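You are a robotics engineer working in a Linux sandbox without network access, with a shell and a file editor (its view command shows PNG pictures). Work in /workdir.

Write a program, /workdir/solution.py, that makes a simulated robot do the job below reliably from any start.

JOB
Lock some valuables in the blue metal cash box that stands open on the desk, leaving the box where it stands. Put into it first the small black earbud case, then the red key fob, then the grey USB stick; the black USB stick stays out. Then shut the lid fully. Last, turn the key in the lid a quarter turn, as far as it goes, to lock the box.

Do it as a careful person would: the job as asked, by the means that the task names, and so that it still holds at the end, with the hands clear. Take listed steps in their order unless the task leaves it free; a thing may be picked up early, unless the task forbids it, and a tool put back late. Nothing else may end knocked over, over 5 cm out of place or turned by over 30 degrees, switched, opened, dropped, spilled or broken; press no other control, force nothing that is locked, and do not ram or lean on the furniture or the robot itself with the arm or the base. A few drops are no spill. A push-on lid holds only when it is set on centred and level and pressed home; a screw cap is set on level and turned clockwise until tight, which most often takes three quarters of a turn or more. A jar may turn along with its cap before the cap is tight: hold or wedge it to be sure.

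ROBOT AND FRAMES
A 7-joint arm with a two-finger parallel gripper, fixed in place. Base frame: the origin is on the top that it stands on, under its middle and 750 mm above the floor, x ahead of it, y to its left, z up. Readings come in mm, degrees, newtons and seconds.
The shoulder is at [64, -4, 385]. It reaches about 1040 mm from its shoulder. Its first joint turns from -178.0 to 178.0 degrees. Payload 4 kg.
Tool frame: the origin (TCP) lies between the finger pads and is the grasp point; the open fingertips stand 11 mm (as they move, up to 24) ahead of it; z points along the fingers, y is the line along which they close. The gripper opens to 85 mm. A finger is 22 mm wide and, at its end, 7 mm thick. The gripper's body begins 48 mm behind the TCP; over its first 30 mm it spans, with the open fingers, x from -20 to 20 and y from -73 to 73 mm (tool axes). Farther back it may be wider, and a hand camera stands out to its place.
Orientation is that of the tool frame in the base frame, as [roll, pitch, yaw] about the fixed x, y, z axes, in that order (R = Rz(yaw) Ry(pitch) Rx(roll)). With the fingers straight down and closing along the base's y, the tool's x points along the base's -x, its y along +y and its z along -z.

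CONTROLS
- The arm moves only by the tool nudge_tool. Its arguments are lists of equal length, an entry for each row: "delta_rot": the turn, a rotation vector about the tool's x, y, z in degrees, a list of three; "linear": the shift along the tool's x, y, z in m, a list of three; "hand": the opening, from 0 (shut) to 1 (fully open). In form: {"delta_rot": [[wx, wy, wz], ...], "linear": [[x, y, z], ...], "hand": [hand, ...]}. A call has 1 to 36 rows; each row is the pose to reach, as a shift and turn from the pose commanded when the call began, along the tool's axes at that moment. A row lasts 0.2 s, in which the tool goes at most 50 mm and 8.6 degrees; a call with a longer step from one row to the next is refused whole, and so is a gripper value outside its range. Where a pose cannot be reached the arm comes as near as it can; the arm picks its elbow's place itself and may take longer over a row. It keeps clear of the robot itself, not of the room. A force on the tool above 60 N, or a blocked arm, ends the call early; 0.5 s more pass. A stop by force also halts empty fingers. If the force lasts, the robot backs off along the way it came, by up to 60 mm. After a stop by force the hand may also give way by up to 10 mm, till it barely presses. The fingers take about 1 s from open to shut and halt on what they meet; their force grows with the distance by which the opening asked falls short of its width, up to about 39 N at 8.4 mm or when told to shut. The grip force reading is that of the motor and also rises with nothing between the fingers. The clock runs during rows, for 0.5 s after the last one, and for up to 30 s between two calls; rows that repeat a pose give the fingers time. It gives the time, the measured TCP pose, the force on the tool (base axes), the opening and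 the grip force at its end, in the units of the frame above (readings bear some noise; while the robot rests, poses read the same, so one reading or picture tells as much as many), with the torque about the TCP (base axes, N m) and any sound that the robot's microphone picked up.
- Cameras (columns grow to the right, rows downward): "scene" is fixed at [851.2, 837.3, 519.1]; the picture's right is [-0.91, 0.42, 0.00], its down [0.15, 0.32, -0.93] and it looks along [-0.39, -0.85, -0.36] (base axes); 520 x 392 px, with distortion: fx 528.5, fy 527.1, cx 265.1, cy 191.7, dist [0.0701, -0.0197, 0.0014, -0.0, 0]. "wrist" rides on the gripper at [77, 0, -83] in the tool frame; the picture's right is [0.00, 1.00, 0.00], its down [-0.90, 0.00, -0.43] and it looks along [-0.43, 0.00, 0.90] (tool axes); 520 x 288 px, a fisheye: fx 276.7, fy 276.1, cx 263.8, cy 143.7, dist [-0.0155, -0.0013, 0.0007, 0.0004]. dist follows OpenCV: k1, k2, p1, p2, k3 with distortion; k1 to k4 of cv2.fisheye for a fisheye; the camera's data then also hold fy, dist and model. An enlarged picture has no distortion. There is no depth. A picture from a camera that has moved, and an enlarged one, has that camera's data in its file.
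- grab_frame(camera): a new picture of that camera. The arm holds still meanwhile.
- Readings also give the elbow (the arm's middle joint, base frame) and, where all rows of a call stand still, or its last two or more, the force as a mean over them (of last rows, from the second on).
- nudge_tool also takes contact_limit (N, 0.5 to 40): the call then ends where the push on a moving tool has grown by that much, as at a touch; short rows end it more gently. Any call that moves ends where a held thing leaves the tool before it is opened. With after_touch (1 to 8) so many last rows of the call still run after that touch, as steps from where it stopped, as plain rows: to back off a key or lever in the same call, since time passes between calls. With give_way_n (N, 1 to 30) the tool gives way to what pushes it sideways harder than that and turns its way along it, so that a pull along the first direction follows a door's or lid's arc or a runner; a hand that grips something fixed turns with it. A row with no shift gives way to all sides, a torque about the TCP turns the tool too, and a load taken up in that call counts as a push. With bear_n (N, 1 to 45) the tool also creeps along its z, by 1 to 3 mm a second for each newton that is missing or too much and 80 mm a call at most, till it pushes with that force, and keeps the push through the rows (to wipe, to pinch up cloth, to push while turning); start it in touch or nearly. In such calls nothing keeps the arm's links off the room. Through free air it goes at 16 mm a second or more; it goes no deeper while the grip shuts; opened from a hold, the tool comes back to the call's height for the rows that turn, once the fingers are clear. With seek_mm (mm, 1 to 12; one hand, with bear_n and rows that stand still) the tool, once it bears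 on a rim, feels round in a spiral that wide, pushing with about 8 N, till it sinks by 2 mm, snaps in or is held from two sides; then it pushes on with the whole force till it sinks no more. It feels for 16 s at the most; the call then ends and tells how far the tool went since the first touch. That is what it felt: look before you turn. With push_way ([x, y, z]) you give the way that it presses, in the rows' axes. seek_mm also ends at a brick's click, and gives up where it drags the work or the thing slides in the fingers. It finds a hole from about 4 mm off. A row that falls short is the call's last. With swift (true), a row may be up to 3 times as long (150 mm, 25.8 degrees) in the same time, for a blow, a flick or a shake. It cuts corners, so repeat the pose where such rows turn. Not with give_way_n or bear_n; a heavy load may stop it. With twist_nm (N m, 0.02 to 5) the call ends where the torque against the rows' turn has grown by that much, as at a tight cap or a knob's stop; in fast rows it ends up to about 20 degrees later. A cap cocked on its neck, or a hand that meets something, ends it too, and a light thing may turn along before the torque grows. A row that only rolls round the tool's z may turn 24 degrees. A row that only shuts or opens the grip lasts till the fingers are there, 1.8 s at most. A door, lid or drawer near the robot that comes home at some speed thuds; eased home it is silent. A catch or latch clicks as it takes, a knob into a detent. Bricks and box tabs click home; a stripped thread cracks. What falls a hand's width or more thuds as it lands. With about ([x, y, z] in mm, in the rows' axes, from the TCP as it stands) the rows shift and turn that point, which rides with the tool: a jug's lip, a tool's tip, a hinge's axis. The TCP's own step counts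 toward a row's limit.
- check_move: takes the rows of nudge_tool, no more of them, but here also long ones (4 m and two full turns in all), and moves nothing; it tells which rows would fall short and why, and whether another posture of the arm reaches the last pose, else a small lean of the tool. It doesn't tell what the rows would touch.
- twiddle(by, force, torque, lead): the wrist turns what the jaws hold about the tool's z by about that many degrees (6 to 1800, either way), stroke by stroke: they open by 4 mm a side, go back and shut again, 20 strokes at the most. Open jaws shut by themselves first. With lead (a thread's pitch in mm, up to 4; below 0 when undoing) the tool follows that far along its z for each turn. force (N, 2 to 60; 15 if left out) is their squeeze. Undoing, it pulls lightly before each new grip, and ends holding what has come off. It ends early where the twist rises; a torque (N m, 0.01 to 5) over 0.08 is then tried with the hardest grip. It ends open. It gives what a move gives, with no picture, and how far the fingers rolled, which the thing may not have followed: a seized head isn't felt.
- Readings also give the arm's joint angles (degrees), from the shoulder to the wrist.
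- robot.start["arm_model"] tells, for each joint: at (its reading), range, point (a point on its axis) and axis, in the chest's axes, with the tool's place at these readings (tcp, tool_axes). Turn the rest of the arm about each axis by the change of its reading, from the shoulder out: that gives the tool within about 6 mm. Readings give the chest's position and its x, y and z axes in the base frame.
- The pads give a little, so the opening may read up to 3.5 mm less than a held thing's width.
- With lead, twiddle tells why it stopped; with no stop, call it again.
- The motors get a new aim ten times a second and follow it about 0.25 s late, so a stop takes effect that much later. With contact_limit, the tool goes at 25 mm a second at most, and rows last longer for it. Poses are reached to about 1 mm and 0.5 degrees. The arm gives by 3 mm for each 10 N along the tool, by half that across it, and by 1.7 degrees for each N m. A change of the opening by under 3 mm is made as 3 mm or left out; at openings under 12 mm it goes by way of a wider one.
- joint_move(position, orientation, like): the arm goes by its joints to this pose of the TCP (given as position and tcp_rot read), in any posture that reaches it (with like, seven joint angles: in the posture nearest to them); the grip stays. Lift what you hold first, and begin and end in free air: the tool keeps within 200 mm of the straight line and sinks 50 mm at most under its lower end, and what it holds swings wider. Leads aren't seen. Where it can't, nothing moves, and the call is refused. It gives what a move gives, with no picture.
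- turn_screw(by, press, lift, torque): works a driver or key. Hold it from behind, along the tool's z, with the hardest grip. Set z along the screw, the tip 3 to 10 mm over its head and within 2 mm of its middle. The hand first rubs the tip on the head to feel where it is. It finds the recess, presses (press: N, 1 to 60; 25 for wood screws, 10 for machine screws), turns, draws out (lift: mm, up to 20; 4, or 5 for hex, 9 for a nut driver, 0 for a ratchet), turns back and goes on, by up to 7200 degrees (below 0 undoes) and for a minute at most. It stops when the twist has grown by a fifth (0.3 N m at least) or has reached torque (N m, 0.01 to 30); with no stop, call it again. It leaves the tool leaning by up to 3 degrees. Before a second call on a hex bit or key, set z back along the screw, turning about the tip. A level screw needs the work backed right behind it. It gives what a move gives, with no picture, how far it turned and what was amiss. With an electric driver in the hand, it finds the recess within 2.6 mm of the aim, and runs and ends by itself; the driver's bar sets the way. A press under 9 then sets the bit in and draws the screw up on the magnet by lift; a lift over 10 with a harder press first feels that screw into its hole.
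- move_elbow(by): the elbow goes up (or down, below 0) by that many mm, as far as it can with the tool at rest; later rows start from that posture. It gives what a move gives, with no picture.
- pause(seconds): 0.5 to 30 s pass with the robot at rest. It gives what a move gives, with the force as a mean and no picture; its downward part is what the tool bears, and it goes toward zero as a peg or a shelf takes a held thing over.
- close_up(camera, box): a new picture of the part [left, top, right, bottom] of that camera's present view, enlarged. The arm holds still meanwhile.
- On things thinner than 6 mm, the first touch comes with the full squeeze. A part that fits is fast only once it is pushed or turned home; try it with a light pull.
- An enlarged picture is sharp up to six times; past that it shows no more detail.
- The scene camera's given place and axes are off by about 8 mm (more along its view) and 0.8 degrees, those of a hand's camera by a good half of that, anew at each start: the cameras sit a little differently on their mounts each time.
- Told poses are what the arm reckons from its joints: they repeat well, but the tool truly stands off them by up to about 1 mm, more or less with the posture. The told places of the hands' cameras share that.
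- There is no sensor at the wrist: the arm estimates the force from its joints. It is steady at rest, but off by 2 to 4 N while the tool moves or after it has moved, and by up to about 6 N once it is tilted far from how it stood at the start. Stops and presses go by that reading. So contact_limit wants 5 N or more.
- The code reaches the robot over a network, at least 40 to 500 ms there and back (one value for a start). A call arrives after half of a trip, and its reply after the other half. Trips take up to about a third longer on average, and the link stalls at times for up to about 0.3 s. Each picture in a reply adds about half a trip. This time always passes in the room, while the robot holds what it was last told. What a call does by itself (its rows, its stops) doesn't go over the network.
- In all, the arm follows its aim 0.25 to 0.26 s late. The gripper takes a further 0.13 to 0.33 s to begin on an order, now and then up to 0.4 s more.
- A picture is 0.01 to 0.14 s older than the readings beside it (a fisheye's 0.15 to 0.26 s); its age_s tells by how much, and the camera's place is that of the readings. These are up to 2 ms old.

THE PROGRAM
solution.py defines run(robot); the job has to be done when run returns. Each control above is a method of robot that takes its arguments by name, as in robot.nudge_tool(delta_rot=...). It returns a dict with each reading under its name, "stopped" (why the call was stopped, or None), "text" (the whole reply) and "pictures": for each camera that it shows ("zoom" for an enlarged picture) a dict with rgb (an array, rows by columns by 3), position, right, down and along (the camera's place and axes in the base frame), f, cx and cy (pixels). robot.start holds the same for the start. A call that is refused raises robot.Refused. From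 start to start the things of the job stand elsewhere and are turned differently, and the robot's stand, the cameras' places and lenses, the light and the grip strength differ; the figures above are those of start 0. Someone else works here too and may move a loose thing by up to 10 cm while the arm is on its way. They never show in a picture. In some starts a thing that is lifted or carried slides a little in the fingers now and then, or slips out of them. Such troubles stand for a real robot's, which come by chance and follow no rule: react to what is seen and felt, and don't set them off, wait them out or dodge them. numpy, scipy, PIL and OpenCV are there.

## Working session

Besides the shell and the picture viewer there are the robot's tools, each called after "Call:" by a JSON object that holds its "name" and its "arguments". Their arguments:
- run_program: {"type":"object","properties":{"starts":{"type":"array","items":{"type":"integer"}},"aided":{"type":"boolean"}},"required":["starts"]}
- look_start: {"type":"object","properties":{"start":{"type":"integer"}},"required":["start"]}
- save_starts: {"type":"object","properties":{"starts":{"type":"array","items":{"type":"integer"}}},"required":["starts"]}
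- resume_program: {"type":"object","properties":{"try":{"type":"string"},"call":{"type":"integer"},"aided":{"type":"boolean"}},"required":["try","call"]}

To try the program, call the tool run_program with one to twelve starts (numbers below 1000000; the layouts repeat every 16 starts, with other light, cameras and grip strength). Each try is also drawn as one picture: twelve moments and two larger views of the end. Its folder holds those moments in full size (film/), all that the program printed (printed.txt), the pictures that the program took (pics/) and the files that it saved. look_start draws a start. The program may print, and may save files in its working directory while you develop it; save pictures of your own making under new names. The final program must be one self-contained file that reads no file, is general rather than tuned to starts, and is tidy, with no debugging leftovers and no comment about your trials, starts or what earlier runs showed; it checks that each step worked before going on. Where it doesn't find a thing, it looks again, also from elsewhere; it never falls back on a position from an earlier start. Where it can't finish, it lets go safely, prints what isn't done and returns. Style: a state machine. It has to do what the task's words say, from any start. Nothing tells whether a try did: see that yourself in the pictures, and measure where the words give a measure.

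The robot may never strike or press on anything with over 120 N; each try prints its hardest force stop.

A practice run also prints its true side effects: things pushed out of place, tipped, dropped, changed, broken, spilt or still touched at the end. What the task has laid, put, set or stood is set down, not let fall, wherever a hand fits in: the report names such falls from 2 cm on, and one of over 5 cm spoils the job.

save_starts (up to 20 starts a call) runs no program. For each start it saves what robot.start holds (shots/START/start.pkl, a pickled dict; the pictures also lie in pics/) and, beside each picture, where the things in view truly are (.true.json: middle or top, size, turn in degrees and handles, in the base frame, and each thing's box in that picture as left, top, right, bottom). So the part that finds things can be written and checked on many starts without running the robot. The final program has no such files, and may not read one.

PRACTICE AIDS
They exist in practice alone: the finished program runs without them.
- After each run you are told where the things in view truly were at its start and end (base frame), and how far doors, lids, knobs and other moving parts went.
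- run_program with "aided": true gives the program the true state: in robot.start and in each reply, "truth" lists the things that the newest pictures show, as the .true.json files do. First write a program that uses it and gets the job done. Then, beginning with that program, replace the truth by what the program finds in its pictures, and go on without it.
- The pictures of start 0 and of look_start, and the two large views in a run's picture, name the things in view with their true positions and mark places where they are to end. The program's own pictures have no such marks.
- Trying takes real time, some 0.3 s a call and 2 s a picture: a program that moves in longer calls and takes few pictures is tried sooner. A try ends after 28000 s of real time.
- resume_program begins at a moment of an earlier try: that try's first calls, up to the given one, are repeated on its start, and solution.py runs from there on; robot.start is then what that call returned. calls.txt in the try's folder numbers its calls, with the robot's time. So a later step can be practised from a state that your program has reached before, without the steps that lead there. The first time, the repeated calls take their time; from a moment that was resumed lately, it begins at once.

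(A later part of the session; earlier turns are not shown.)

```bash
cd /workdir && cat src/a_geometry.py src/b_motion.py
```

```text
"""Lock an earbud case, a key fob and a grey USB stick in the cash box.

Lengths are in mm and angles in degrees. A frame is a 4 x 4 matrix in the
robot's base frame, whose z = 0 is the desk top. The constants are the sizes of
the parts; where the parts stand is found in the pictures.
"""
import collections
import contextlib
import copy
import enum
import itertools
from typing import NamedTuple

import cv2
import numpy as np
from scipy import ndimage, optimize, sparse, spatial
from scipy.spatial.transform import Rotation


class Trouble(Exception):
    """A step did not work."""


class NoRoom(Trouble):
    """There is no pose, or no way to it, that keeps clear of the room."""


# ---------------------------------------------------------------- geometry

def frame(origin, axes):
    result = np.eye(4)
    result[:3, :3], result[:3, 3] = np.transpose(axes), origin
    return result


def shift(x=0.0, y=0.0, z=0.0):
    offset = np.stack(np.broadcast_arrays(x, y, z), -1)
    result = np.tile(np.eye(4), offset.shape[:-1] + (1, 1))
    result[..., :3, 3] = offset
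    return result


def spin(x=0.0, y=0.0, z=0.0):
    """The frame turned by a rotation vector."""
    vector = np.stack(np.broadcast_arrays(x, y, z), -1)
    result = np.tile(np.eye(4), vector.shape[:-1] + (1, 1))
    turn = Rotation.from_rotvec(np.radians(vector.reshape(-1, 3)))
    result[..., :3, :3] = turn.as_matrix().reshape(vector.shape[:-1] + (3, 3))
    return result


def standing(x, y, yaw):
    """The frame of something that stands on the desk."""
    return shift(x, y) @ spin(z=yaw)


def spot_of(where):
    """The x, y and yaw of a frame."""
    return np.array([*where[:2, 3], np.degrees(np.arctan2(where[1, 0], where[0, 0]))])


def placed(where, points):
    return np.asarray(points) @ np.swapaxes(where[..., :3, :3], -1, -2) + where[..., None, :3, 3]


def turn_vector(where):
    return Rotation.from_matrix(where[..., :3, :3]).as_rotvec(degrees=True)


def norms(vectors):
    return np.linalg.norm(vectors, axis=-1)


def wrapped(angle, period=360):
    return (angle + period / 2) % period - period / 2


def combinations(*choices):
    """One array for each list of choices; together they hold every combination."""
    return np.array(list(itertools.product(*choices)), float).T


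class Block(NamedTuple):
    """A cuboid. Its corners are rounded by `corner` in plan and by `edge` in height."""
    low: tuple
    high: tuple
    corner: float = 0.0
    edge: float = 0.0
    where: np.ndarray = np.eye(4)

    def at(self, where):
        return self._replace(where=where @ self.where)

    def grown(self, margin):
        return self._replace(low=np.subtract(self.low, margin), high=np.add(self.high, margin))

    def hull(self):
        """Points whose convex hull is the block."""
        quarter = np.linspace(0, np.pi / 2, 7) if self.corner else [0]
        *side, around, up = combinations((-1, 1), (-1, 1), (-1, 1), quarter, quarter[::3])
        side = np.transpose(side)
        reach = self.corner - self.edge * (1 - np.cos(up))
        inset = np.column_stack([self.corner - reach * np.cos(around),
                                 self.corner - reach * np.sin(around),
                                 self.edge * (1 - np.sin(up))])
        return placed(self.where, np.where(side > 0, self.high, self.low) - side * inset)

    def distance(self, points):
        """The distance of points from the block, below 0 inside it."""
        middle = placed(self.where, [np.add(self.high, self.low) / 2])[0]
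        local = self.where[:3, :3].T @ (points.reshape(-1, 3) - middle).T
        beyond = np.abs(local) - np.subtract(self.high, self.low)[:, None] / 2
        outside = np.sqrt((np.maximum(beyond, 0) ** 2).sum(0))
        return (outside + np.minimum(beyond.max(0), 0)).reshape(points.shape[:-1])

    def under(self, points):
        """Whether the block, which stands level, lies under or over each of the points."""
        return self.grown((0, 0, 5000)).distance(points) < 0


DOWN = spin(y=180)
RANDOM = np.random.default_rng(0)

# The cash box: x runs along the hinge, y towards it.
TRAY = Block((-100, -74.5, 0), (100, 74.5, 60), 10, 1)
TRAY_WALLS = (Block((-100, -75, 0), (100, -72, 60)), Block((-100, 72, 0), (100, 78, 62)),
              Block((-100, -75, 0), (-97, 75, 60)), Block((97, -75, 0), (100, 75, 60)))
TRAY_FLOOR = 5
HINGE = shift(0, 77, 61)
LID = Block((-100, -152, 0), (100, -2, 9), 3, 3)
LID_OPEN = 100
TAB = Block((-25, -172, 2.5), (25, -152, 8.5))
KEY_SEAT = shift(0, -122, 13) @ spin(z=90)

# The desk and the monitor: y points to the user.
DESK = Block((-600, -260, -30), (600, 260, 0))
WALLS = (Block((-2000, -500, 0), (2000, -270, 2000)), Block((610, -500, 0), (900, 2000, 2000)),
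         Block((-900, -500, 0), (-650, 2000, 2000)))
SCREEN = Block((-270, -9, 100), (270, 9, 422))
MONITOR = (SCREEN, Block((-210, -45, 120), (210, -9, 400)), Block((-35, -78, 0), (35, -9, 300)))
MONITOR_FOOT = Block((-118, -111, 0), (118, 59, 12))

# The robot's own plate, column and post.
STAND = (Block((-85, -132, 0), (118, 217, 100)), Block((14, -46, 0), (106, 46, 435)),
         Block((-78, 144, 0), (-22, 200, 1500)))


def lid_frame(box, angle):
    return box @ HINGE @ spin(x=-np.asarray(angle))


# ------------------------------------------------------------------ motion

FULL_OPENING = 85
NO_LOAD = np.zeros((0, 4))
BODY_BALLS = np.array([(0, 0, -122, 42), (0, 0, -160, 42), (0, 0, -200, 42), (0, 0, -238, 44),
                       (0, 0, -275, 50), (0, 0, -310, 58), (-40, 0, -98, 24), (83, 0, -100, 22),
                       (55, 0, -112, 16), (58, -25, -152, 26), (58, 25, -152, 26)], float)


def fingertip(width):
    """How far the fingertips stand ahead of the TCP."""
    return np.sqrt(57 ** 2 - (width / 2 - 6) ** 2) - 33


def finger_balls(width):
    """Balls (x, y, z, radius) in the tool frame that cover the fingers and the palm."""
    tip, half = fingertip(width), width / 2
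    quarter = np.array([(7.5, half + 3.5, tip - 3.5, 3.5), (4, half + 7, tip - 18, 7),
                        (4, half + 7, tip - 29, 7), (9, half + 25, tip - 48, 9),
                        (7, 50 + width / 12, -62 - width / 4, 14)])
    palm = [(0, y, -71, 24) for y in (-22, 0, 22)]
    return np.vstack([quarter * (x, y, 1, 1) for x in (-1, 1) for y in (-1, 1)] + [palm])


def pinch(height, tilt, lean, width):
    """The tool frame that grips a thing of this height and width, in the frame of its foot.

    The fingertips reach nearly to the ground; tilted ones take it near their low corner.
    """
    slant, room = np.radians(np.abs(tilt)) + 1e-9, 0.4 * height
    corner = np.minimum(11, room / 2 / np.sin(slant))
    depth = (room - corner * np.sin(slant)) / np.cos(slant)
    rise = height / 2 + width / 2 * np.sin(np.radians(np.abs(lean)))
    return (shift(z=rise) @ DOWN @ spin(y=tilt)
            @ shift(np.sign(tilt) * (11 - corner), 0, depth - fingertip(width)) @ spin(x=lean))


def hand_clearance(tools, width, load, blocks):
    """The least distance of the hand and its load from the blocks, and of its body from the desk."""
    balls = np.vstack([BODY_BALLS, finger_balls(width), load])
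    centres = placed(tools, balls[:, :3])
    gaps = centres[..., 2].copy()
    gaps[:, len(BODY_BALLS):] += 35
    for block in blocks:
        np.minimum(gaps, block.distance(centres), out=gaps)
    return (gaps - balls[:, 3]).min(1)


class Chain:
    """The arm's kinematics, for many postures at a time."""
    SWIVEL = 2  # the joint that rolls the upper arm
    FOREARM = np.array([(0.17, 46), (0.34, 46), (0.5, 46), (0.67, 48), (0.84, 54), (1, 68)])
    UPPER_ARM = np.array([(0.15, 55), (0.3, 50), (0.45, 50)])

    def __init__(self, start):
        model, chest = start['arm_model'], frame(start['chest position'], start['chest axes'])
        self.zero = np.array(model['at'], float)
        self.low, self.high = np.transpose(model['range'])
        self.points = placed(chest, model['point'])
        self.axes = np.array(model['axis']) @ chest[:3, :3].T
        self.axes /= norms(self.axes)[:, None]
        self.tool = chest @ frame(model['tcp'], model['tool_axes'])

    def forward(self, postures):
        """The tool frames, and the joints' points and axes."""
        moved, points, axes = np.eye(4)[None], [], []
        for point, axis, angle in zip(self.points, self.axes, np.radians(postures - self.zero).T):
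            cross = np.cross(np.eye(3), axis)
            twist = np.zeros((4, 4))
            twist[:3, :3], twist[:3, 3] = cross, -cross @ point
            moved = moved @ (np.eye(4) + np.sin(angle)[:, None, None] * twist
                             + (1 - np.cos(angle))[:, None, None] * (twist @ twist))
            points.append(moved[:, :3, :3] @ point + moved[:, :3, 3])
            axes.append(moved[:, :3, :3] @ axis)
        return moved @ self.tool, np.stack(points, 1), np.stack(axes, 1)

    def solve(self, postures, goals, steps, keep_swivel=False):
        """The postures nearest to the given ones that reach the goals, and which of them do."""
        for _ in range(steps):
            tools, points, axes = self.forward(postures)
            turn = turn_vector(goals[:, :3, :3] @ np.swapaxes(tools[:, :3, :3], 1, 2))
            miss = np.hstack([(goals[:, :3, 3] - tools[:, :3, 3]) / 1000, np.radians(turn)])
            effect = np.dstack([np.cross(axes, tools[:, None, :3, 3] - points) / 1000, axes])
            effect[:, self.SWIVEL] *= not keep_swivel
            square = np.swapaxes(effect, 1, 2) @ effect + 1e-4 * np.eye(6)
            change = np.degrees(effect @ np.linalg.solve(square, miss[..., None]))[..., 0]
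            postures = postures + change / np.maximum(1, np.abs(change).max(1)[:, None] / 30)
        return postures, (np.abs(miss).max(1) < 3e-4) & (self.slack(postures) > 0.7)

    def slack(self, postures):
        """How far the nearest joint is from its limit."""
        return np.minimum(postures - self.low, self.high - postures).min(1)

    def reach(self, goals, swivel):
        """Postures for the goals with the elbow up, and swung aside by `swivel`."""
        wrist = placed(goals, [(0, 0, -310)])[:, 0] - self.points[0]
        bearing = np.degrees(np.arctan2(wrist[:, 1], wrist[:, 0]))
        yaw = np.degrees(np.arctan2(-goals[:, 0, 1], goals[:, 1, 1]))
        postures = np.tile([0.0, 30, 0, 90, 0, 60, 0], (len(goals), 1))
        postures[:, 0], postures[:, 4] = bearing + 0.6 * swivel, -0.6 * swivel
        postures[:, self.SWIVEL], postures[:, 6] = swivel, 180 - bearing + yaw
        return wrapped(self.solve(postures, goals, 12, keep_swivel=True)[0])

    def clearance(self, postures, blocks):
        """The least distance of the arm's links from the blocks."""
        joints = self.forward(postures)[1]
        shoulder, elbow, wrist = (joints[:, None, k] for k in (1, 3, 5))
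        centres = np.hstack([wrist + self.FOREARM[:, :1] * (elbow - wrist),
                             elbow + self.UPPER_ARM[:, :1] * (shoulder - elbow)])
        gaps = np.min([block.distance(centres) for block in blocks], 0)
        return (gaps - np.r_[self.FOREARM[:, 1], self.UPPER_ARM[:, 1]]).min(1)


class Planner:
    """Chooses postures, and ways between them, that keep clear of the room."""
    LEVERS = np.array([9, 9, 5, 7, 4, 5, 1.5])  # mm that the arm sweeps for a degree of each joint
    SWIVELS = (0, -30, 30, -40, 40, -50, 50, -60, 60)

    def __init__(self, chain, room):
        self.chain, self.room = chain, room

    def choose(self, moves, penalties, now, width, load=NO_LOAD, blocks=None, least=2, ample=60):
        """The best of many moves, each a row of tool frames: its index, first posture and cost.

        `blocks` holds the obstacles for each step of a move, where they are not the room's.
        The hand needs a gap of `least`, and gains nothing by more than `ample`.
        """
        blocks = blocks or [self.room.blocks()] * moves.shape[1]
        index, gaps = np.arange(len(moves)), np.full(len(moves), float(ample))
        for step in reversed(range(len(blocks))):
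            gaps = np.minimum(gaps, hand_clearance(moves[index, step], width, load, blocks[step]))
            index, gaps = self.remaining(gaps > least, index, gaps)
        costs = penalties[index] + 100 / np.maximum(gaps, 1)
        for batch in np.array_split(np.argsort(costs), len(costs) // 600 + 1):
            with contextlib.suppress(NoRoom):
                return self.choose_posture(moves, index[batch], costs[batch], now, blocks)
        raise NoRoom('the arm has no room there')

    def choose_posture(self, moves, index, costs, now, blocks):
        """Adds to the costs of some moves what they ask of the arm, and gives the best."""
        chain = self.chain
        each, swivel = combinations(range(len(index)), self.SWIVELS).astype(int)
        index, costs = index[each], costs[each] + np.abs(swivel) / 20
        first, reached = chain.solve(chain.reach(moves[index, 0], swivel), moves[index, 0], 2)
        index, first, costs = self.remaining(reached, index, first, costs)
        postures, costs = first, costs + norms((first - now) * self.LEVERS) / 250
        for step, obstacles in enumerate(blocks):
            postures, reached = chain.solve(postures, moves[index, step], 6)
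            gaps, slack = chain.clearance(postures, obstacles), chain.slack(postures)
            costs += (200 / np.clip(gaps, 1, 80) + 10 / np.clip(slack, 1, 10)) / len(blocks)
            index, first, postures, costs = self.remaining(reached & (gaps > 12),
                                                           index, first, postures, costs)
        best = costs.argmin()
        return index[best], first[best], costs[best]

    @staticmethod
    def remaining(good, *arrays):
        if not good.any():
            raise NoRoom('the hand has no room there')
        return [array[good] for array in arrays]

    def route(self, start, goal, width, load=NO_LOAD):
        """Postures from start to goal; a load is kept low and over the desk."""
        blocks = self.room.blocks()
        nodes = np.array([start, goal])

        def survey(postures):
            tools = self.chain.forward(postures)[0]
            return tools[:, :3, 3], np.minimum(hand_clearance(tools, width, load, blocks),
                                               self.chain.clearance(postures, blocks) - 10)

        def rates(postures):
            places, gaps = survey(postures)
            rate = 1 + (35 / np.maximum(gaps, 3)) ** 2 + np.maximum(70 - places[:, 2], 0) / 5
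            if len(load):
                rate += places[:, 2] / 120 + self.room.overhang(places) / 15
            return np.where(gaps > least, rate, np.inf)

        least = min(12, survey(nodes)[1].min() - 1.5)
        for spread in (100, 160, 240):
            nodes = np.vstack([nodes, self.scatter(start, goal, spread)])
            nodes = nodes[rates(nodes) < np.inf]
            path = self.cheapest(nodes, rates)
            if path is not None:
                break
        else:
            raise NoRoom('there is no free way')
        for spread in (70, 45, 25) if len(load) else ():
            near = np.linspace(path[:-1], path[1:], 80).reshape(-1, 7)
            near += RANDOM.normal(size=near.shape) * spread / self.LEVERS
            near = near[(self.chain.slack(near) > 1) & (rates(near) < np.inf)]
            path = self.cheapest(np.vstack([start, goal, path[1:-1], near]), rates, len(path))
        return path

    def scatter(self, start, goal, spread):
        """Postures round the direct way; half of them are raised and drawn in to the robot."""
        postures = start + RANDOM.uniform(size=(2400, 1)) * (goal - start)
        tools, noise = self.chain.forward(postures)[0], RANDOM.normal(size=(7, 2400)) * spread
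        out = tools[::2, :2, 3] - self.chain.points[0, :2]
        tools[::2, :2, 3] += out * (RANDOM.uniform(110, 280, 1200) / norms(out) - 1)[:, None]
        tools[::2, 2, 3], noise[:2, ::2] = RANDOM.uniform(150, 450, 1200), noise[:2, ::2] / 3
        tools = shift(*noise[:3]) @ tools @ spin(*noise[3:6] / [[8], [8], [3]])
        tools[:, 2, 3] = 70 + np.abs(tools[:, 2, 3] - 70)
        postures[:, Chain.SWIVEL] += noise[6] / 8
        postures = self.chain.solve(postures, tools, 6, keep_swivel=True)[0]
        return np.clip(postures, self.chain.low + 2, self.chain.high - 2)

    def cheapest(self, nodes, rates, linked=2):
        """The cheapest path from node 0 to node 1, or None. The first nodes are linked to all,
        the others to their neighbours. A link is checked only once it promises a cheap path."""
        scaled, node_rates = nodes * self.LEVERS, rates(nodes)
        near = spatial.cKDTree(scaled).query(scaled, min(len(nodes), 20))[1]
        pairs = np.column_stack([np.repeat(np.arange(len(nodes)), near.shape[1]), near.ravel()])
        pairs = np.vstack([pairs, combinations(range(linked), range(len(nodes))).T.astype(int)])
        a, b = np.unique(np.sort(pairs[pairs[:, 0] != pairs[:, 1]]), axis=0).T
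        lengths, unchecked = norms(scaled[a] - scaled[b]), np.ones(len(a), bool)
        costs = lengths * (node_rates[a] + node_rates[b]) / 2.3 + 100
        while True:
            graph = sparse.csr_matrix((costs, (a, b)), (len(nodes),) * 2)
            totals, previous = sparse.csgraph.dijkstra(graph, False, [0, 1], True)
            through = costs + np.minimum(totals[0, a] + totals[1, b], totals[0, b] + totals[1, a])
            if totals[0, 1] == np.inf:
                return None
            if not unchecked[through < totals[0, 1] + 0.01].any():
                break
            links = np.flatnonzero(unchecked)[np.argsort(through[unchecked])[:80]]
            ways = [np.linspace(nodes[a[k]], nodes[b[k]], int(lengths[k] / 14) + 3) for k in links]
            found = np.split(rates(np.vstack(ways)), np.cumsum([len(way) for way in ways])[:-1])
            costs[links] = lengths[links] * [part.mean() for part in found] + 100
            unchecked[links] = False
        path = [0]
        while path[-1] != 1:
            path.append(previous[1, path[-1]])
        return nodes[path]


class Arm:
    """The robot's controls and readings."""

    def __init__(self, robot):
        self.robot, self.chain = robot, Chain(robot.start)
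        self.read(robot.start)
        self.aim, self.opening, self.load = self.pose, min(self.width, FULL_OPENING), NO_LOAD

    def read(self, reply):
        turn = Rotation.from_euler('xyz', reply['tcp_rot'], degrees=True)
        self.pose = frame(reply['position'], turn.as_matrix().T)
        self.posture = np.array(reply['joint angles'], float)
        self.width, self.stopped = reply['grip_width'], reply.get('stopped')
        self.force, self.elbow = np.array(reply['ft_force']), np.array(reply['elbow'])

    def outline(self):
        """Clouds of points that cover the hand and its load."""
        balls, corners = finger_balls(self.width), combinations((-1, 1), (-1, 1), (-1, 1)).T
        fingers = balls[:-3].reshape(2, 2, -1, 4).swapaxes(0, 1)
        groups = [*fingers[:, :, :3], *fingers[:, :, 2:], balls[balls[:, 2] < -60], self.load]
        clouds = [group[..., None, :3] + (0.8 * group[..., None, 3:] + 4) * corners
                  for group in groups if len(group)]
        return [placed(self.pose, cloud.reshape(-1, 3)) for cloud in clouds]

    def follow(self, poses, **options):
        """Goes through the poses, one a row. True unless the robot stopped early."""
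        for first in range(0, len(poses), 36):
            rows = np.linalg.inv(self.aim) @ np.array(poses[first:first + 36])
            self.read(self.robot.nudge_tool(
                delta_rot=turn_vector(rows).tolist(), linear=(rows[:, :3, 3] / 1000).tolist(),
                hand=[self.opening / FULL_OPENING] * len(rows), **options))
            self.aim = self.pose if self.stopped else self.aim @ rows[-1]
            if self.stopped:
                return False
        return True

    def line(self, goal, pace=20, **options):
        """Goes straight to a pose, by `pace` mm a row."""
        step = np.linalg.inv(self.aim) @ goal
        turn = turn_vector(step)
        count = int(max(norms(step[:3, 3]) / pace, norms(turn) / 5)) + 1
        parts = np.r_[np.arange(1, count + 1) / count, 1]
        return self.follow(self.aim @ shift(*np.outer(step[:3, 3], parts))
                           @ spin(*np.outer(turn, parts)), **options)

    def grip(self, opening):
        self.opening = float(np.clip(opening, 0, FULL_OPENING))
        self.follow([self.aim] * 4)

    def swing(self, path):
        """Goes by the joints along a path of postures. True unless it stopped or strayed."""
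        for start, end in zip(path, path[1:]):
            pieces = int(np.abs((end - start) / (30, 30, 30, 40, 40, 40, 75)).max()) + 1
            for before, after in itertools.pairwise(np.linspace(start, end, pieces + 1)):
                poses, joints, _ = self.chain.forward(np.linspace(before, after, 25))
                angles = Rotation.from_matrix(poses[-1, :3, :3]).as_euler('xyz', degrees=True)
                try:
                    self.read(self.robot.joint_move(position=poses[-1, :3, 3].tolist(),
                                                    orientation=angles.tolist(), like=after.tolist()))
                    self.aim = self.pose if self.stopped else poses[-1]
                except self.robot.Refused:
                    self.follow([*poses, poses[-1]])
                if (self.stopped or norms(self.elbow - joints[-1, 3]) > 45
                        or norms(self.pose[:3, 3] - poses[-1, :3, 3]) > 5):
                    return False
        return True
```

```bash
cd /workdir && cat src/c_vision.py
```

```text
# ------------------------------------------------------------------ vision

RED, BLUE, LIGHT = np.array([(1, -1, 0), (-1, 0, 1), (0.3, 0.4, 0.3)], np.float32)
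DARK, YELLOW = -LIGHT, -BLUE


def camera_frame(picture):
    return frame(picture['position'], [picture[axis] for axis in ('right', 'down', 'along')])


class Camera:
    """A camera, with the shift and turn by which it sits off its told place."""

    def __init__(self, name, doubt):
        self.name, self.doubt, self.error = name, np.repeat(doubt, 3), np.zeros(6)


class View:
    """An undistorted picture. What the hand hides is nan."""

    def __init__(self, camera, picture, hand):
        self.camera, self.told, self.focus = camera, camera_frame(picture), picture['f']
        self.middle = np.array([picture['cx'], picture['cy']])
        self.rgb = cv2.GaussianBlur(np.asarray(picture['rgb'], np.float32), (0, 0), 0.8)
        self.rgb[self.covered(hand) > 0] = np.nan

    def pose(self):
        return self.told @ shift(*self.camera.error[:3]) @ spin(*self.camera.error[3:])

    def local(self, points):
        return placed(np.linalg.inv(self.pose()), points)

    def pixels(self, local):
        scale = self.focus / np.maximum(local[..., 2:], 1)
        return (local[..., :2] * scale + self.middle).astype(np.float32)

    def covered(self, clouds):
        """An image that is 1 on the convex hull of each cloud of points."""
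        mask = np.zeros(self.rgb.shape[:2], np.float32)
        for cloud in map(self.local, clouds):
            ahead, behind = cloud[cloud[:, 2] > 20], cloud[cloud[:, 2] <= 20, None]
            if len(ahead):
                cuts = ahead + (behind - ahead) * (ahead[:, 2:] - 20) / (ahead - behind)[..., 2:]
                corners = self.pixels(np.vstack([ahead, *cuts]))
                cv2.fillConvexPoly(mask, cv2.convexHull(corners.round().astype(np.int32)), 1)
        return mask

    def without(self, blocks):
        """The same view, less what the blocks hide."""
        view = copy.copy(self)
        view.rgb = self.rgb.copy()
        view.rgb[self.covered([block.hull() for block in blocks]) > 0] = np.nan
        return view

    def read(self, image, points):
        """An image's values at rows of points; nan where they are out of sight."""
        return cv2.remap(image, self.pixels(self.local(points)), None, cv2.INTER_LINEAR,
                         borderValue=(np.nan,) * 3)

    def shows(self, places):
        """Whether a small thing would be in full sight at each of the places."""
        corners = combinations((-22, 0, 22), (-22, 0, 22), [10]).T
        return np.isfinite(self.read(self.rgb, places[:, None] + corners)).all((1, 2))

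    def silhouette(self, block, count):
        """Points round the block's outline, and the outward directions there."""
        eye = self.pose()[:3, 3]
        rays = block.hull() - eye
        cone = spatial.ConvexHull(np.vstack([rays, np.zeros(3)]))
        faces = (cone.simplices == len(rays)).any(1)
        first, second = rays[np.sort(cone.simplices[faces])[:, :2].T]
        lengths = norms(np.cross(first, second)) / norms(first + second)
        ends, marks = np.cumsum(lengths), (np.arange(count) + 0.5) * lengths.sum() / count
        edge = np.searchsorted(ends, marks)
        part = (ends[edge] - marks) / lengths[edge]
        points = eye + first[edge] + part[:, None] * (second - first)[edge]
        return points, cone.equations[faces, :3][edge]

    def edges(self, colour, block, others, reach):
        """Points on the block's outline and their outward directions; how far outside each
        the colour falls off most steeply, and how much that is to be trusted."""
        points, outward = self.silhouette(block, 60)
        rays = points - self.pose()[:3, 3]
        along, grain = np.cross(outward, rays) / norms(rays)[:, None], norms(rays) / self.focus
        offsets = np.outer(reach + 3 * grain, np.linspace(-1, 1, 41))
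        lines, image = points[:, None] + offsets[..., None] * outward[:, None], self.rgb @ colour
        profiles = sum(self.read(image, lines + side * along[:, None]) for side in (-1.5, 0, 1.5))
        hidden = self.read(self.covered([other.hull() for other in others]), lines[:, 23:32])
        steps = (profiles[:, :-6] - profiles[:, 6:]) * np.hanning(55)[10:-10]
        steps[np.isnan(profiles).any(1) | hidden.any(1)] = 0
        strengths = np.maximum(steps.max(1), 0)
        peaks = np.maximum(steps - 0.7 * strengths[:, None], 0) + 1e-9
        weights = np.minimum(strengths / (np.percentile(strengths, 90) / 2 + 6), 1) ** 2
        return (points, outward, np.average(offsets[:, 3:-3], 1, peaks),
                weights / np.hypot(1, 2 * grain))


def fit(views, shape, colour, guess, doubt, reaches, cameras=()):
    """The values for which the outlines of the blocks shape(values) lie on a colour's edges.

    The errors of the given cameras are found along with them. Also gives the
    share of the outlines that the views support.
    """
    count = len(guess)
    prior = np.hstack([guess, np.zeros(6 * len(cameras))])
    doubts = np.hstack([doubt, *(camera.doubt for camera in cameras)])
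    unknowns = np.hstack([guess, *(camera.error for camera in cameras)]).astype(float)

    def sightings(values):
        """Sets the cameras' errors, and gives each block's frame in each view's frame."""
        for camera, error in zip(cameras, values[count:].reshape(-1, 6)):
            camera.error = error
        frames = np.array([block.where for block in shape(values[:count])])
        return np.vstack([np.linalg.inv(view.pose()) @ frames for view in views])

    for reach in reaches:
        blocks, before = shape(unknowns[:count]), sightings(unknowns)
        found = [view.edges(colour, block, blocks[:k] + blocks[k + 1:], reach)
                 for view in views for k, block in enumerate(blocks)]
        points, outward, offsets, weights = map(np.array, zip(*found))
        poses = np.repeat([view.pose() for view in views], len(blocks), 0)
        points = placed(np.linalg.inv(poses @ before), points)
        outward = outward @ poses[:, :3, :3]
        effect = np.array([(placed(sightings(unknowns + step) - before, points) * outward).sum(2)
                           for step in 0.01 * np.eye(len(prior))]).reshape(len(prior), -1) / 0.01
        change = np.zeros(len(prior))
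        for scale in np.geomspace(reach, reach / 5, 8):
            trust = weights.ravel() / (1 + ((change @ effect - offsets.ravel()) / scale) ** 2) ** 2
            change = np.linalg.solve(effect * trust @ effect.T + np.diag(doubts ** -2.0),
                                     effect * trust @ offsets.ravel()
                                     + (prior - unknowns) / doubts ** 2)
        unknowns = unknowns + change
    sightings(unknowns)
    return unknowns[:count], trust.mean()


def search(score, centre, span, blurs):
    """The spot (x, y, yaw) within `span` of the centre with the best score, and that score."""
    spots = centre + RANDOM.uniform(-1, 1, (30000, 3)) * span
    for blur in blurs:
        scores = score(standing(*spots.T), blur)
        best = spots[np.argsort(-scores)[:300]]
        spots = np.repeat(best, 20, 0)
        spots[1:] += RANDOM.normal(size=spots[1:].shape) * blur * (0.5, 0.5, 0.12)
        spots = np.clip(spots, np.subtract(centre, span), np.add(centre, span))
    return best[0], scores.max()


def rim(block, axes, margin, count=7):
    """Points round the block's rectangle along two axes, `margin` outside it."""
    along = np.linspace(-0.85, 0.85, count)
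    unit = np.hstack([combinations(along, (-1, 1)), combinations((-1, 1), along)]).T
    half = np.subtract(block.high, block.low)[axes] / 2
    points = np.tile(np.add(block.high, block.low) / 2, (len(unit), 1))
    points[:, axes] += unit * half + margin * np.trunc(unit)
    return points


def dark_rectangle(views, block, axes):
    """A score for a flat block that is darker than what lies round it."""
    images = [np.log(view.rgb @ LIGHT + 4) for view in views]

    def score(frames, blur):
        inner, outer = (placed(frames, rim(block, axes, side * blur)) for side in (-1, 1))
        steps = [view.read(image, outer) - view.read(image, inner)
                 for view, image in zip(views, images)]
        return np.nan_to_num(np.clip(steps, -0.8, 0.8)).mean((0, 2))
    return score


def blue_box(views, angle):
    """A score for the box with its lid at an angle: blue on its faces, and not round it."""
    images = [np.clip(2 * (view.rgb @ BLUE) / (view.rgb @ LIGHT + 10), 0, 1) for view in views]
    lid = lid_frame(np.eye(4), angle)

    def score(frames, blur):
        faces = np.vstack([rim(TRAY, [0, 1], -blur, 3) + (0, 0, height) for height in (-20, 25)]
                          + [placed(lid, rim(LID, [0, 1], -blur, 5))])
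        around = np.vstack([rim(TRAY, [0, 1], 2 * blur, 4) + (0, 0, -30),
                            placed(lid, rim(LID, [0, 1], 2 * blur, 4))])
        return sum(weight * np.nan_to_num(view.read(image, placed(frames, points))).mean(1)
                   for view, image in zip(views, images)
                   for weight, points in ((1, faces), (-0.7, around))) / len(views)
    return score


def box_shape(values):
    box = standing(*values[:3])
    return [TRAY.at(box), LID.at(lid_frame(box, values[3]))]


def find_clutter(views, desk):
    """Blocks round tall things: places through which no view shows the dark desk."""
    x, y = np.meshgrid(np.arange(-576, 577, 12), np.arange(-240, 241, 12))
    layers = [placed(desk, np.dstack([x, y, np.full_like(x, z)])) for z in (5, 40, 75, 110)]
    darkest = np.full((len(layers), *x.shape), np.nan)
    for view in views:
        levels = np.array([view.read(view.rgb, layer) @ LIGHT for layer in layers])
        if np.isfinite(levels[0]).sum() > 200:
            darkest = np.fmin(darkest, levels / np.nanmedian(levels[0]))
    tall = ndimage.binary_opening((darkest[0] > 1.45) & ~(darkest < 1.45).any(0), np.ones((3, 3)))
    return [Block((x[part].min() - 12, y[part].min() - 12, 0),
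                  (x[part].max() + 12, y[part].max() + 12, 260), where=desk)
            for part in ndimage.find_objects(ndimage.label(tall)[0])]


def edge_field(level):
    """For each pixel the doubled direction of its edge, of length 1 where that is distinct."""
    slope = sum(unit * ndimage.gaussian_filter(level, 0.8, order, truncate=3)
                for unit, order in ((1, (0, 1)), (1j, (1, 0))))
    noise = np.median(np.r_[np.abs(slope[np.isfinite(slope)]), 0]) ** 2
    tensor, energy = (ndimage.gaussian_filter(np.nan_to_num(part), 1)
                      for part in (slope ** 2, np.abs(slope) ** 2))
    field = tensor / (ndimage.maximum_filter(energy, 3) + 4 * noise + 1e-5)
    return np.dstack([field.real, field.imag]).astype(np.float32)


class Stencil:
    """A thing as a view shows it on a level grid: its edges, its parts and the ground round it."""

    def __init__(self, view, thing, where, step, margin):
        self.thing, eye = thing, view.pose()[:3, 3]
        self.edges, areas = np.zeros((2 * margin + 1, 2 * margin + 1, 2), np.float32), []
        middle = where[:3, 3] + (0, 0, thing.size[2] / 2)
        for part in thing.parts:
            points, outward = view.silhouette(part.at(where), int(2 * sum(thing.size) / step))
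            points = eye + (points - eye) * (middle - eye)[2] / (points - eye)[:, 2:]
            cells = np.clip((points - middle)[:, :2] / step, -margin, margin) + margin
            cells = cells.round().astype(np.int32)
            double = 2 * np.arctan2(outward[:, 1], outward[:, 0])
            self.edges[cells[:, 1], cells[:, 0]] = np.column_stack([np.cos(double), np.sin(double)])
            blank = np.zeros(self.edges.shape[:2], np.uint8)
            areas.append(cv2.fillConvexPoly(blank, cv2.convexHull(cells), 1))
        whole = np.max(areas, 0)
        around = cv2.dilate(whole, np.ones((int(6 / step) * 2 + 1,) * 2)) - whole
        self.areas, self.outline = np.array([*areas, around]) > 0, np.nonzero(self.edges.any(2))
        self.sides = np.array_split(np.argsort(np.arctan2(*np.subtract(self.outline, margin))), 12)

    def likeness(self, colours, field):
        """From 0 to 1: high where the colours are right and every side of the outline shows."""
        seen = np.isfinite(colours[..., 0])
        if min(seen[area].mean() for area in self.areas) < 0.5:
            return 0
        tone = self.thing.tone(*(np.median(colours[area & seen], 0) for area in self.areas))
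        support = np.where(ndimage.minimum_filter(seen, 5), (field * self.edges).sum(2), 0.2)
        sides = [max(support[self.outline][side].mean(), 0) for side in self.sides]
        return np.mean(np.sqrt(sides)) ** 2 * np.clip(0.5 + tone / 0.2, 0, 1)


def locate(view, thing, centre, half, step, ground):
    """The frame over the ground, near the centre, that is most like the thing, and how much so."""
    count, margin = int(half / step), int((thing.size[0] / 2 + 12) / step)
    offsets, inner = np.arange(-count - margin, count + margin + 1) * step, np.s_[margin:-margin]
    points = centre + np.dstack(np.broadcast_arrays(offsets, offsets[:, None], thing.size[2] / 2))
    colours = np.log(view.read(view.rgb, points) + 4)
    spots = points[inner, inner] - (0, 0, thing.size[2] / 2)
    allowed = ground.under(spots) & np.isfinite(colours[inner, inner, 0])
    field, best, most = edge_field(colours @ LIGHT), None, 0
    for yaw in range(0, thing.period, 6) if allowed.any() else ():
        stencil = Stencil(view, thing, shift(*centre) @ spin(z=yaw), step, margin)
        scores = cv2.matchTemplate(field, stencil.edges, cv2.TM_CCORR)
        scores *= allowed / len(stencil.outline[0])
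        peaks = (scores == cv2.dilate(scores, np.ones((9, 9)))) & (scores > max(0.75 * most, 0.25))
        for row, column in np.argwhere(peaks):
            patch = np.s_[row:row + 2 * margin + 1, column:column + 2 * margin + 1]
            likeness = stencil.likeness(colours[patch], field[patch])
            if likeness > most:
                best, most = shift(*spots[row, column]) @ spin(z=yaw), likeness
    return best, most
```

```bash
cd /workdir && cat src/d_room.py
```

```text
# ---------------------------------------------------------------- the room

class Thing:
    """A small thing, with its long side along x. It looks the same when turned by `period`.

    `tone` takes the log colours of its parts and of the ground round them, and is
    above 0 where they are as they should be.
    """

    def __init__(self, name, size, parts, tone, period=180, oval=False):
        self.name, self.size, self.parts = name, size, parts
        self.tone, self.period, self.oval = tone, period, oval

    def block(self, where):
        length, width, height = self.size
        return Block((-length / 2, -width / 2, 0), (length / 2, width / 2, height), where=where)

    def balls(self, where):
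        """Balls (x, y, z, radius) that fill it."""
        radius = self.size[2] / 2
        units = combinations((-1, 0, 1), (-1, 1), [0]).T
        centres = units * (np.divide(self.size, 2) - radius) + (0, 0, radius)
        return np.column_stack([placed(where, centres), np.full(len(centres), radius)])

    def span(self, across):
        """Its width between fingers that are turned by `across` from the narrowest way."""
        angle = np.radians(across)
        return np.hypot(self.size[1] * np.cos(angle), self.size[0] * np.sin(angle))


def case_tone(shell, around):
    return min((shell - around) @ DARK + 0.25, 0.33 - (shell - around) @ RED)


def fob_tone(shell, around):
    return (shell - around) @ RED - 0.27


def grey_tone(shell, plug, around):
    """The shell is lighter than the ground, and only a little darker than the plug."""
    return min((shell - around) @ LIGHT - 0.25, 0.33 - abs((plug - shell) @ LIGHT - 0.36))


def stowed_tone(shell, plug, around):
    """In the tray there is no other stick to tell it from, and shade may darken its shell."""
    return min((shell - around) @ LIGHT - 0.1, (plug - shell) @ LIGHT)


def black_tone(shell, plug, around):
    return min((plug - around) @ LIGHT - 0.4, (plug - shell) @ LIGHT - 0.7)


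def brass_tone(bow, around):
    return (bow - around) @ YELLOW


STICK = (Block((-28, -9, 0), (12, 9, 8), 1.5, 1.5), Block((12, -6, 2), (28, 6, 6)))
OVAL = Block((-24, -24, 0), (24, 24, 25), 24, 10, np.diag([62 / 48, 1, 1, 1]))
CASE = Thing('the earbud case', (62, 48, 25), [OVAL], case_tone, oval=True)
FOB = Thing('the key fob', (50, 28, 12), [Block((-25, -14, 0), (25, 14, 12), 4, 4)], fob_tone)
GREY_STICK = Thing('the grey USB stick', (56, 18, 8), STICK, grey_tone, 360)
STOWED_STICK = Thing('the grey USB stick', (56, 18, 8), STICK, stowed_tone, 360)
BLACK_STICK = Thing('the black USB stick', (56, 18, 8), STICK, black_tone, 360)
KEY = Thing('the key', (24, 3, 24), [Block((-12, -1.5, 0), (12, 1.5, 24))], brass_tone)


class Room:
    """Where things were last seen."""

    def __init__(self):
        self.box = self.monitor = self.desk = None
        self.lid, self.clutter, self.things = LID_OPEN, [], {}

    def box_parts(self):
        lid = lid_frame(self.box, self.lid)
        return ([wall.at(self.box) for wall in TRAY_WALLS]
                + [LID.at(lid), TAB.at(lid), KEY.block(lid @ KEY_SEAT)])

    def furniture(self):
        """What stands up from the desk, but for the box."""
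        return ([*STAND] + [part.at(self.monitor) for part in MONITOR]
                + [wall.at(self.desk) for wall in WALLS])

    def fixtures(self):
        return self.furniture() + [MONITOR_FOOT.at(self.monitor)] + self.clutter

    def blocks(self, but=()):
        return (self.fixtures() + self.box_parts()
                + [thing.block(where) for thing, where in self.things.items() if thing not in but])

    def in_box(self, place):
        return TRAY.at(self.box).under(place)

    def ground(self, places):
        """The points under the places on which a thing would lie."""
        heights = np.where(MONITOR_FOOT.at(self.monitor).under(places), MONITOR_FOOT.high[2],
                           TRAY_FLOOR * self.in_box(places))
        return places * (1, 1, 0) + np.multiply.outer(heights, (0, 0, 1))

    def desk_places(self, near):
        """Places all over the desk, the nearest first."""
        grid = combinations(range(-570, 571, 60), range(-225, 226, 50), [0]).T
        places = self.ground(placed(self.desk, grid))
        return places[np.argsort(norms(places - near))]

    def overhang(self, places):
        """How far places lie outside the part of the desk that would catch a falling thing."""
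        inner = DESK.grown((-70, -70, 2000)).at(self.desk)
        return np.maximum(inner.distance(places), 0)


class Eyes:
    """Takes pictures, and notes in the room what they show."""
    SURE = 0.38
    BOX_BLURS = (25, 16, 10, 7, 5)

    def __init__(self, robot, arm, room):
        self.robot, self.arm, self.room, self.lenses = robot, arm, room, robot.start['pictures']
        self.scene, self.wrist = Camera('scene', (8, 0.8)), Camera('wrist', (4, 0.5))
        self.mount = np.linalg.inv(arm.pose) @ camera_frame(self.lenses['wrist'])
        self.overviews, self.box_views, self.desk_views = [], [], []

    def look(self, camera, point=None, radius=None):
        """A view of all that lies within `radius` of a point, or the camera's whole view."""
        lens = self.lenses[camera.name]
        size = np.array(lens['rgb'].shape[1::-1])
        middle, half = size / 2, size / 2
        if point is not None:
            pose = self.arm.pose @ self.mount if camera is self.wrist else camera_frame(lens)
            ray = placed(np.linalg.inv(pose), [point])[0]
            aside = norms(ray[:2]) + 1e-6
            angle = np.arctan2(aside, ray[2])
            spread = angle if camera is self.wrist else np.tan(min(angle, 1.4))
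            half = np.clip(lens['f'] * np.arctan(radius / norms(ray)), 20, size / 2)
            middle = (lens['cx'], lens['cy']) + lens['f'] * spread * ray[:2] / aside
            margin = np.minimum(half, (half[0], 80))
            middle = np.clip(middle, margin, size - margin)
            half = np.min([half, middle, size - middle], 0)
        box = [int(edge) for edge in np.r_[middle - half, middle + half]]
        picture = self.robot.close_up(camera=camera.name, box=box)['pictures']['zoom']
        return View(camera, picture, self.arm.outline())

    def spot_box(self):
        """Where the overviews show the box, roughly; None if they don't."""
        score = blue_box(self.overviews, self.room.lid)
        spot, likeness = search(score, (300, 0, 0), (700, 700, 200), self.BOX_BLURS)
        return spot if likeness > 0.1 else None

    def measure_box(self, spot):
        """Fits the box and the cameras' errors to the views so far. True if they agree."""
        values, support = fit(self.overviews + self.box_views, box_shape, BLUE,
                              [*spot, self.room.lid], (50, 50, 20, 0.3), (20, 12, 7, 4, 2.5, 2.5),
                              (self.scene, self.wrist))
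        self.room.box = standing(*values[:3])
        return support > 0.04

    def see_furniture(self):
        """Finds the monitor, which faces the box, and the desk under it. True if it does."""
        room, views = self.room, self.overviews
        spot, likeness = search(dark_rectangle(views, SCREEN, [0, 2]), spot_of(room.box),
                                (600, 600, 110), (45, 28, 16, 10, 6, 4))
        spot[2] += 180 * ((room.box - standing(*spot))[:3, 3] @ standing(*spot)[:3, 1] < 0)
        facing = [view for view in views
                  if (np.linalg.inv(standing(*spot)) @ view.pose())[1, 3] > 60]
        room.monitor = standing(*fit(facing or views, lambda values: [SCREEN.at(standing(*values))],
                                     DARK, spot, (10, 10, 3), (15, 8, 5, 4))[0])
        hiding = [*STAND, *room.box_parts(), *(part.at(room.monitor) for part in MONITOR)]
        views = [view.without(hiding) for view in views]
        top = DESK._replace(low=(*DESK.low[:2], 0))
        spot, score = search(dark_rectangle(views, top, [0, 1]), spot_of(room.monitor),
                             (400, 200, 25), (50, 30, 18, 12, 8))
        views = [view.without([WALLS[0].grown(30).at(standing(*spot))]) for view in views]
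        room.desk = standing(*fit(views, lambda values: [DESK.at(standing(*values))],
                                  DARK, spot, (30, 30, 3), (30, 15, 8))[0])
        return likeness > 0.1 and score > 0.04

    def see_box(self, lids):
        """Looks where the box stands now, and near which of these angles its lid is."""
        room = self.room
        middle = room.box[:3, 3] + (0, 0, 60)
        views = [self.look(camera, middle, 240) for camera in (self.wrist, self.scene)]
        for moved in (False, True):
            fits = []
            for lid in lids:
                spot = spot_of(room.box)
                if moved:
                    spot = search(blue_box(views, lid), spot, (130, 130, 45), self.BOX_BLURS)[0]
                fits.append(fit(views, box_shape, BLUE, [*spot, lid], (2, 2, 1, 2), (10, 6, 4, 2.5)))
            values, support = max(fits, key=lambda result: result[1])
            if support > 0.03:
                room.box, room.lid = standing(*values[:3]), values[3]
                return
        raise Trouble('the box is not to be seen')

    def guess_things(self, things):
        """Notes where the overviews seem to show the things."""
        room = self.room
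        self.desk_views += [view.without(room.furniture() + room.box_parts())
                            for view in self.overviews if view.camera is self.wrist]
        for thing in things:
            where, likeness = max((locate(view, thing, room.desk[:3, 3], 620, 2.5, DESK.at(room.desk))
                                   for view in self.desk_views), key=lambda result: result[1])
            if likeness > 0.3:
                room.things[thing] = where

    def see_things(self, things, place, half):
        """Looks for things within `half` of a place. Gives the view, and the things it shows."""
        room, shown = self.room, []
        view = self.look(self.wrist, place, 1.3 * half).without(room.furniture() + room.box_parts())
        for thing in things:
            looks = [(thing, DESK.at(room.desk))]
            if thing is GREY_STICK:
                looks.append((STOWED_STICK, TRAY.at(room.box)))
            where, likeness = max((locate(view, look, place, half, max(half / 135, 1), ground)
                                   for look, ground in looks), key=lambda result: result[1])
            if likeness > self.SURE:
                where[:3, 3] = room.ground(where[:3, 3])
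                room.things[thing] = where
                shown.append(thing)
            elif thing in room.things and view.shows(room.things[thing][None, :3, 3]).all():
                if np.abs(room.things[thing][:3, 3] - place).max() < half - 10:
                    del room.things[thing]
        return view, shown

    def see_clutter(self, view):
        room = self.room
        self.desk_views.append(view)
        room.clutter = find_clutter([view.without([TRAY.at(room.box)]) for view in self.desk_views],
                                    room.desk)

    def see_key(self):
        """By how much the key is turned from where it is open; None if it is not to be seen."""
        seat = lid_frame(self.room.box, 0) @ KEY_SEAT
        view = self.look(self.wrist, seat[:3, 3] + (0, 0, 12), 45)
        where, likeness = locate(view, KEY, seat[:3, 3], 5, 0.5, TRAY.at(self.room.box))
        if likeness > 0.3:
            return wrapped(spot_of(np.linalg.inv(seat) @ where)[2] - 45, 180) + 45
        return None
```

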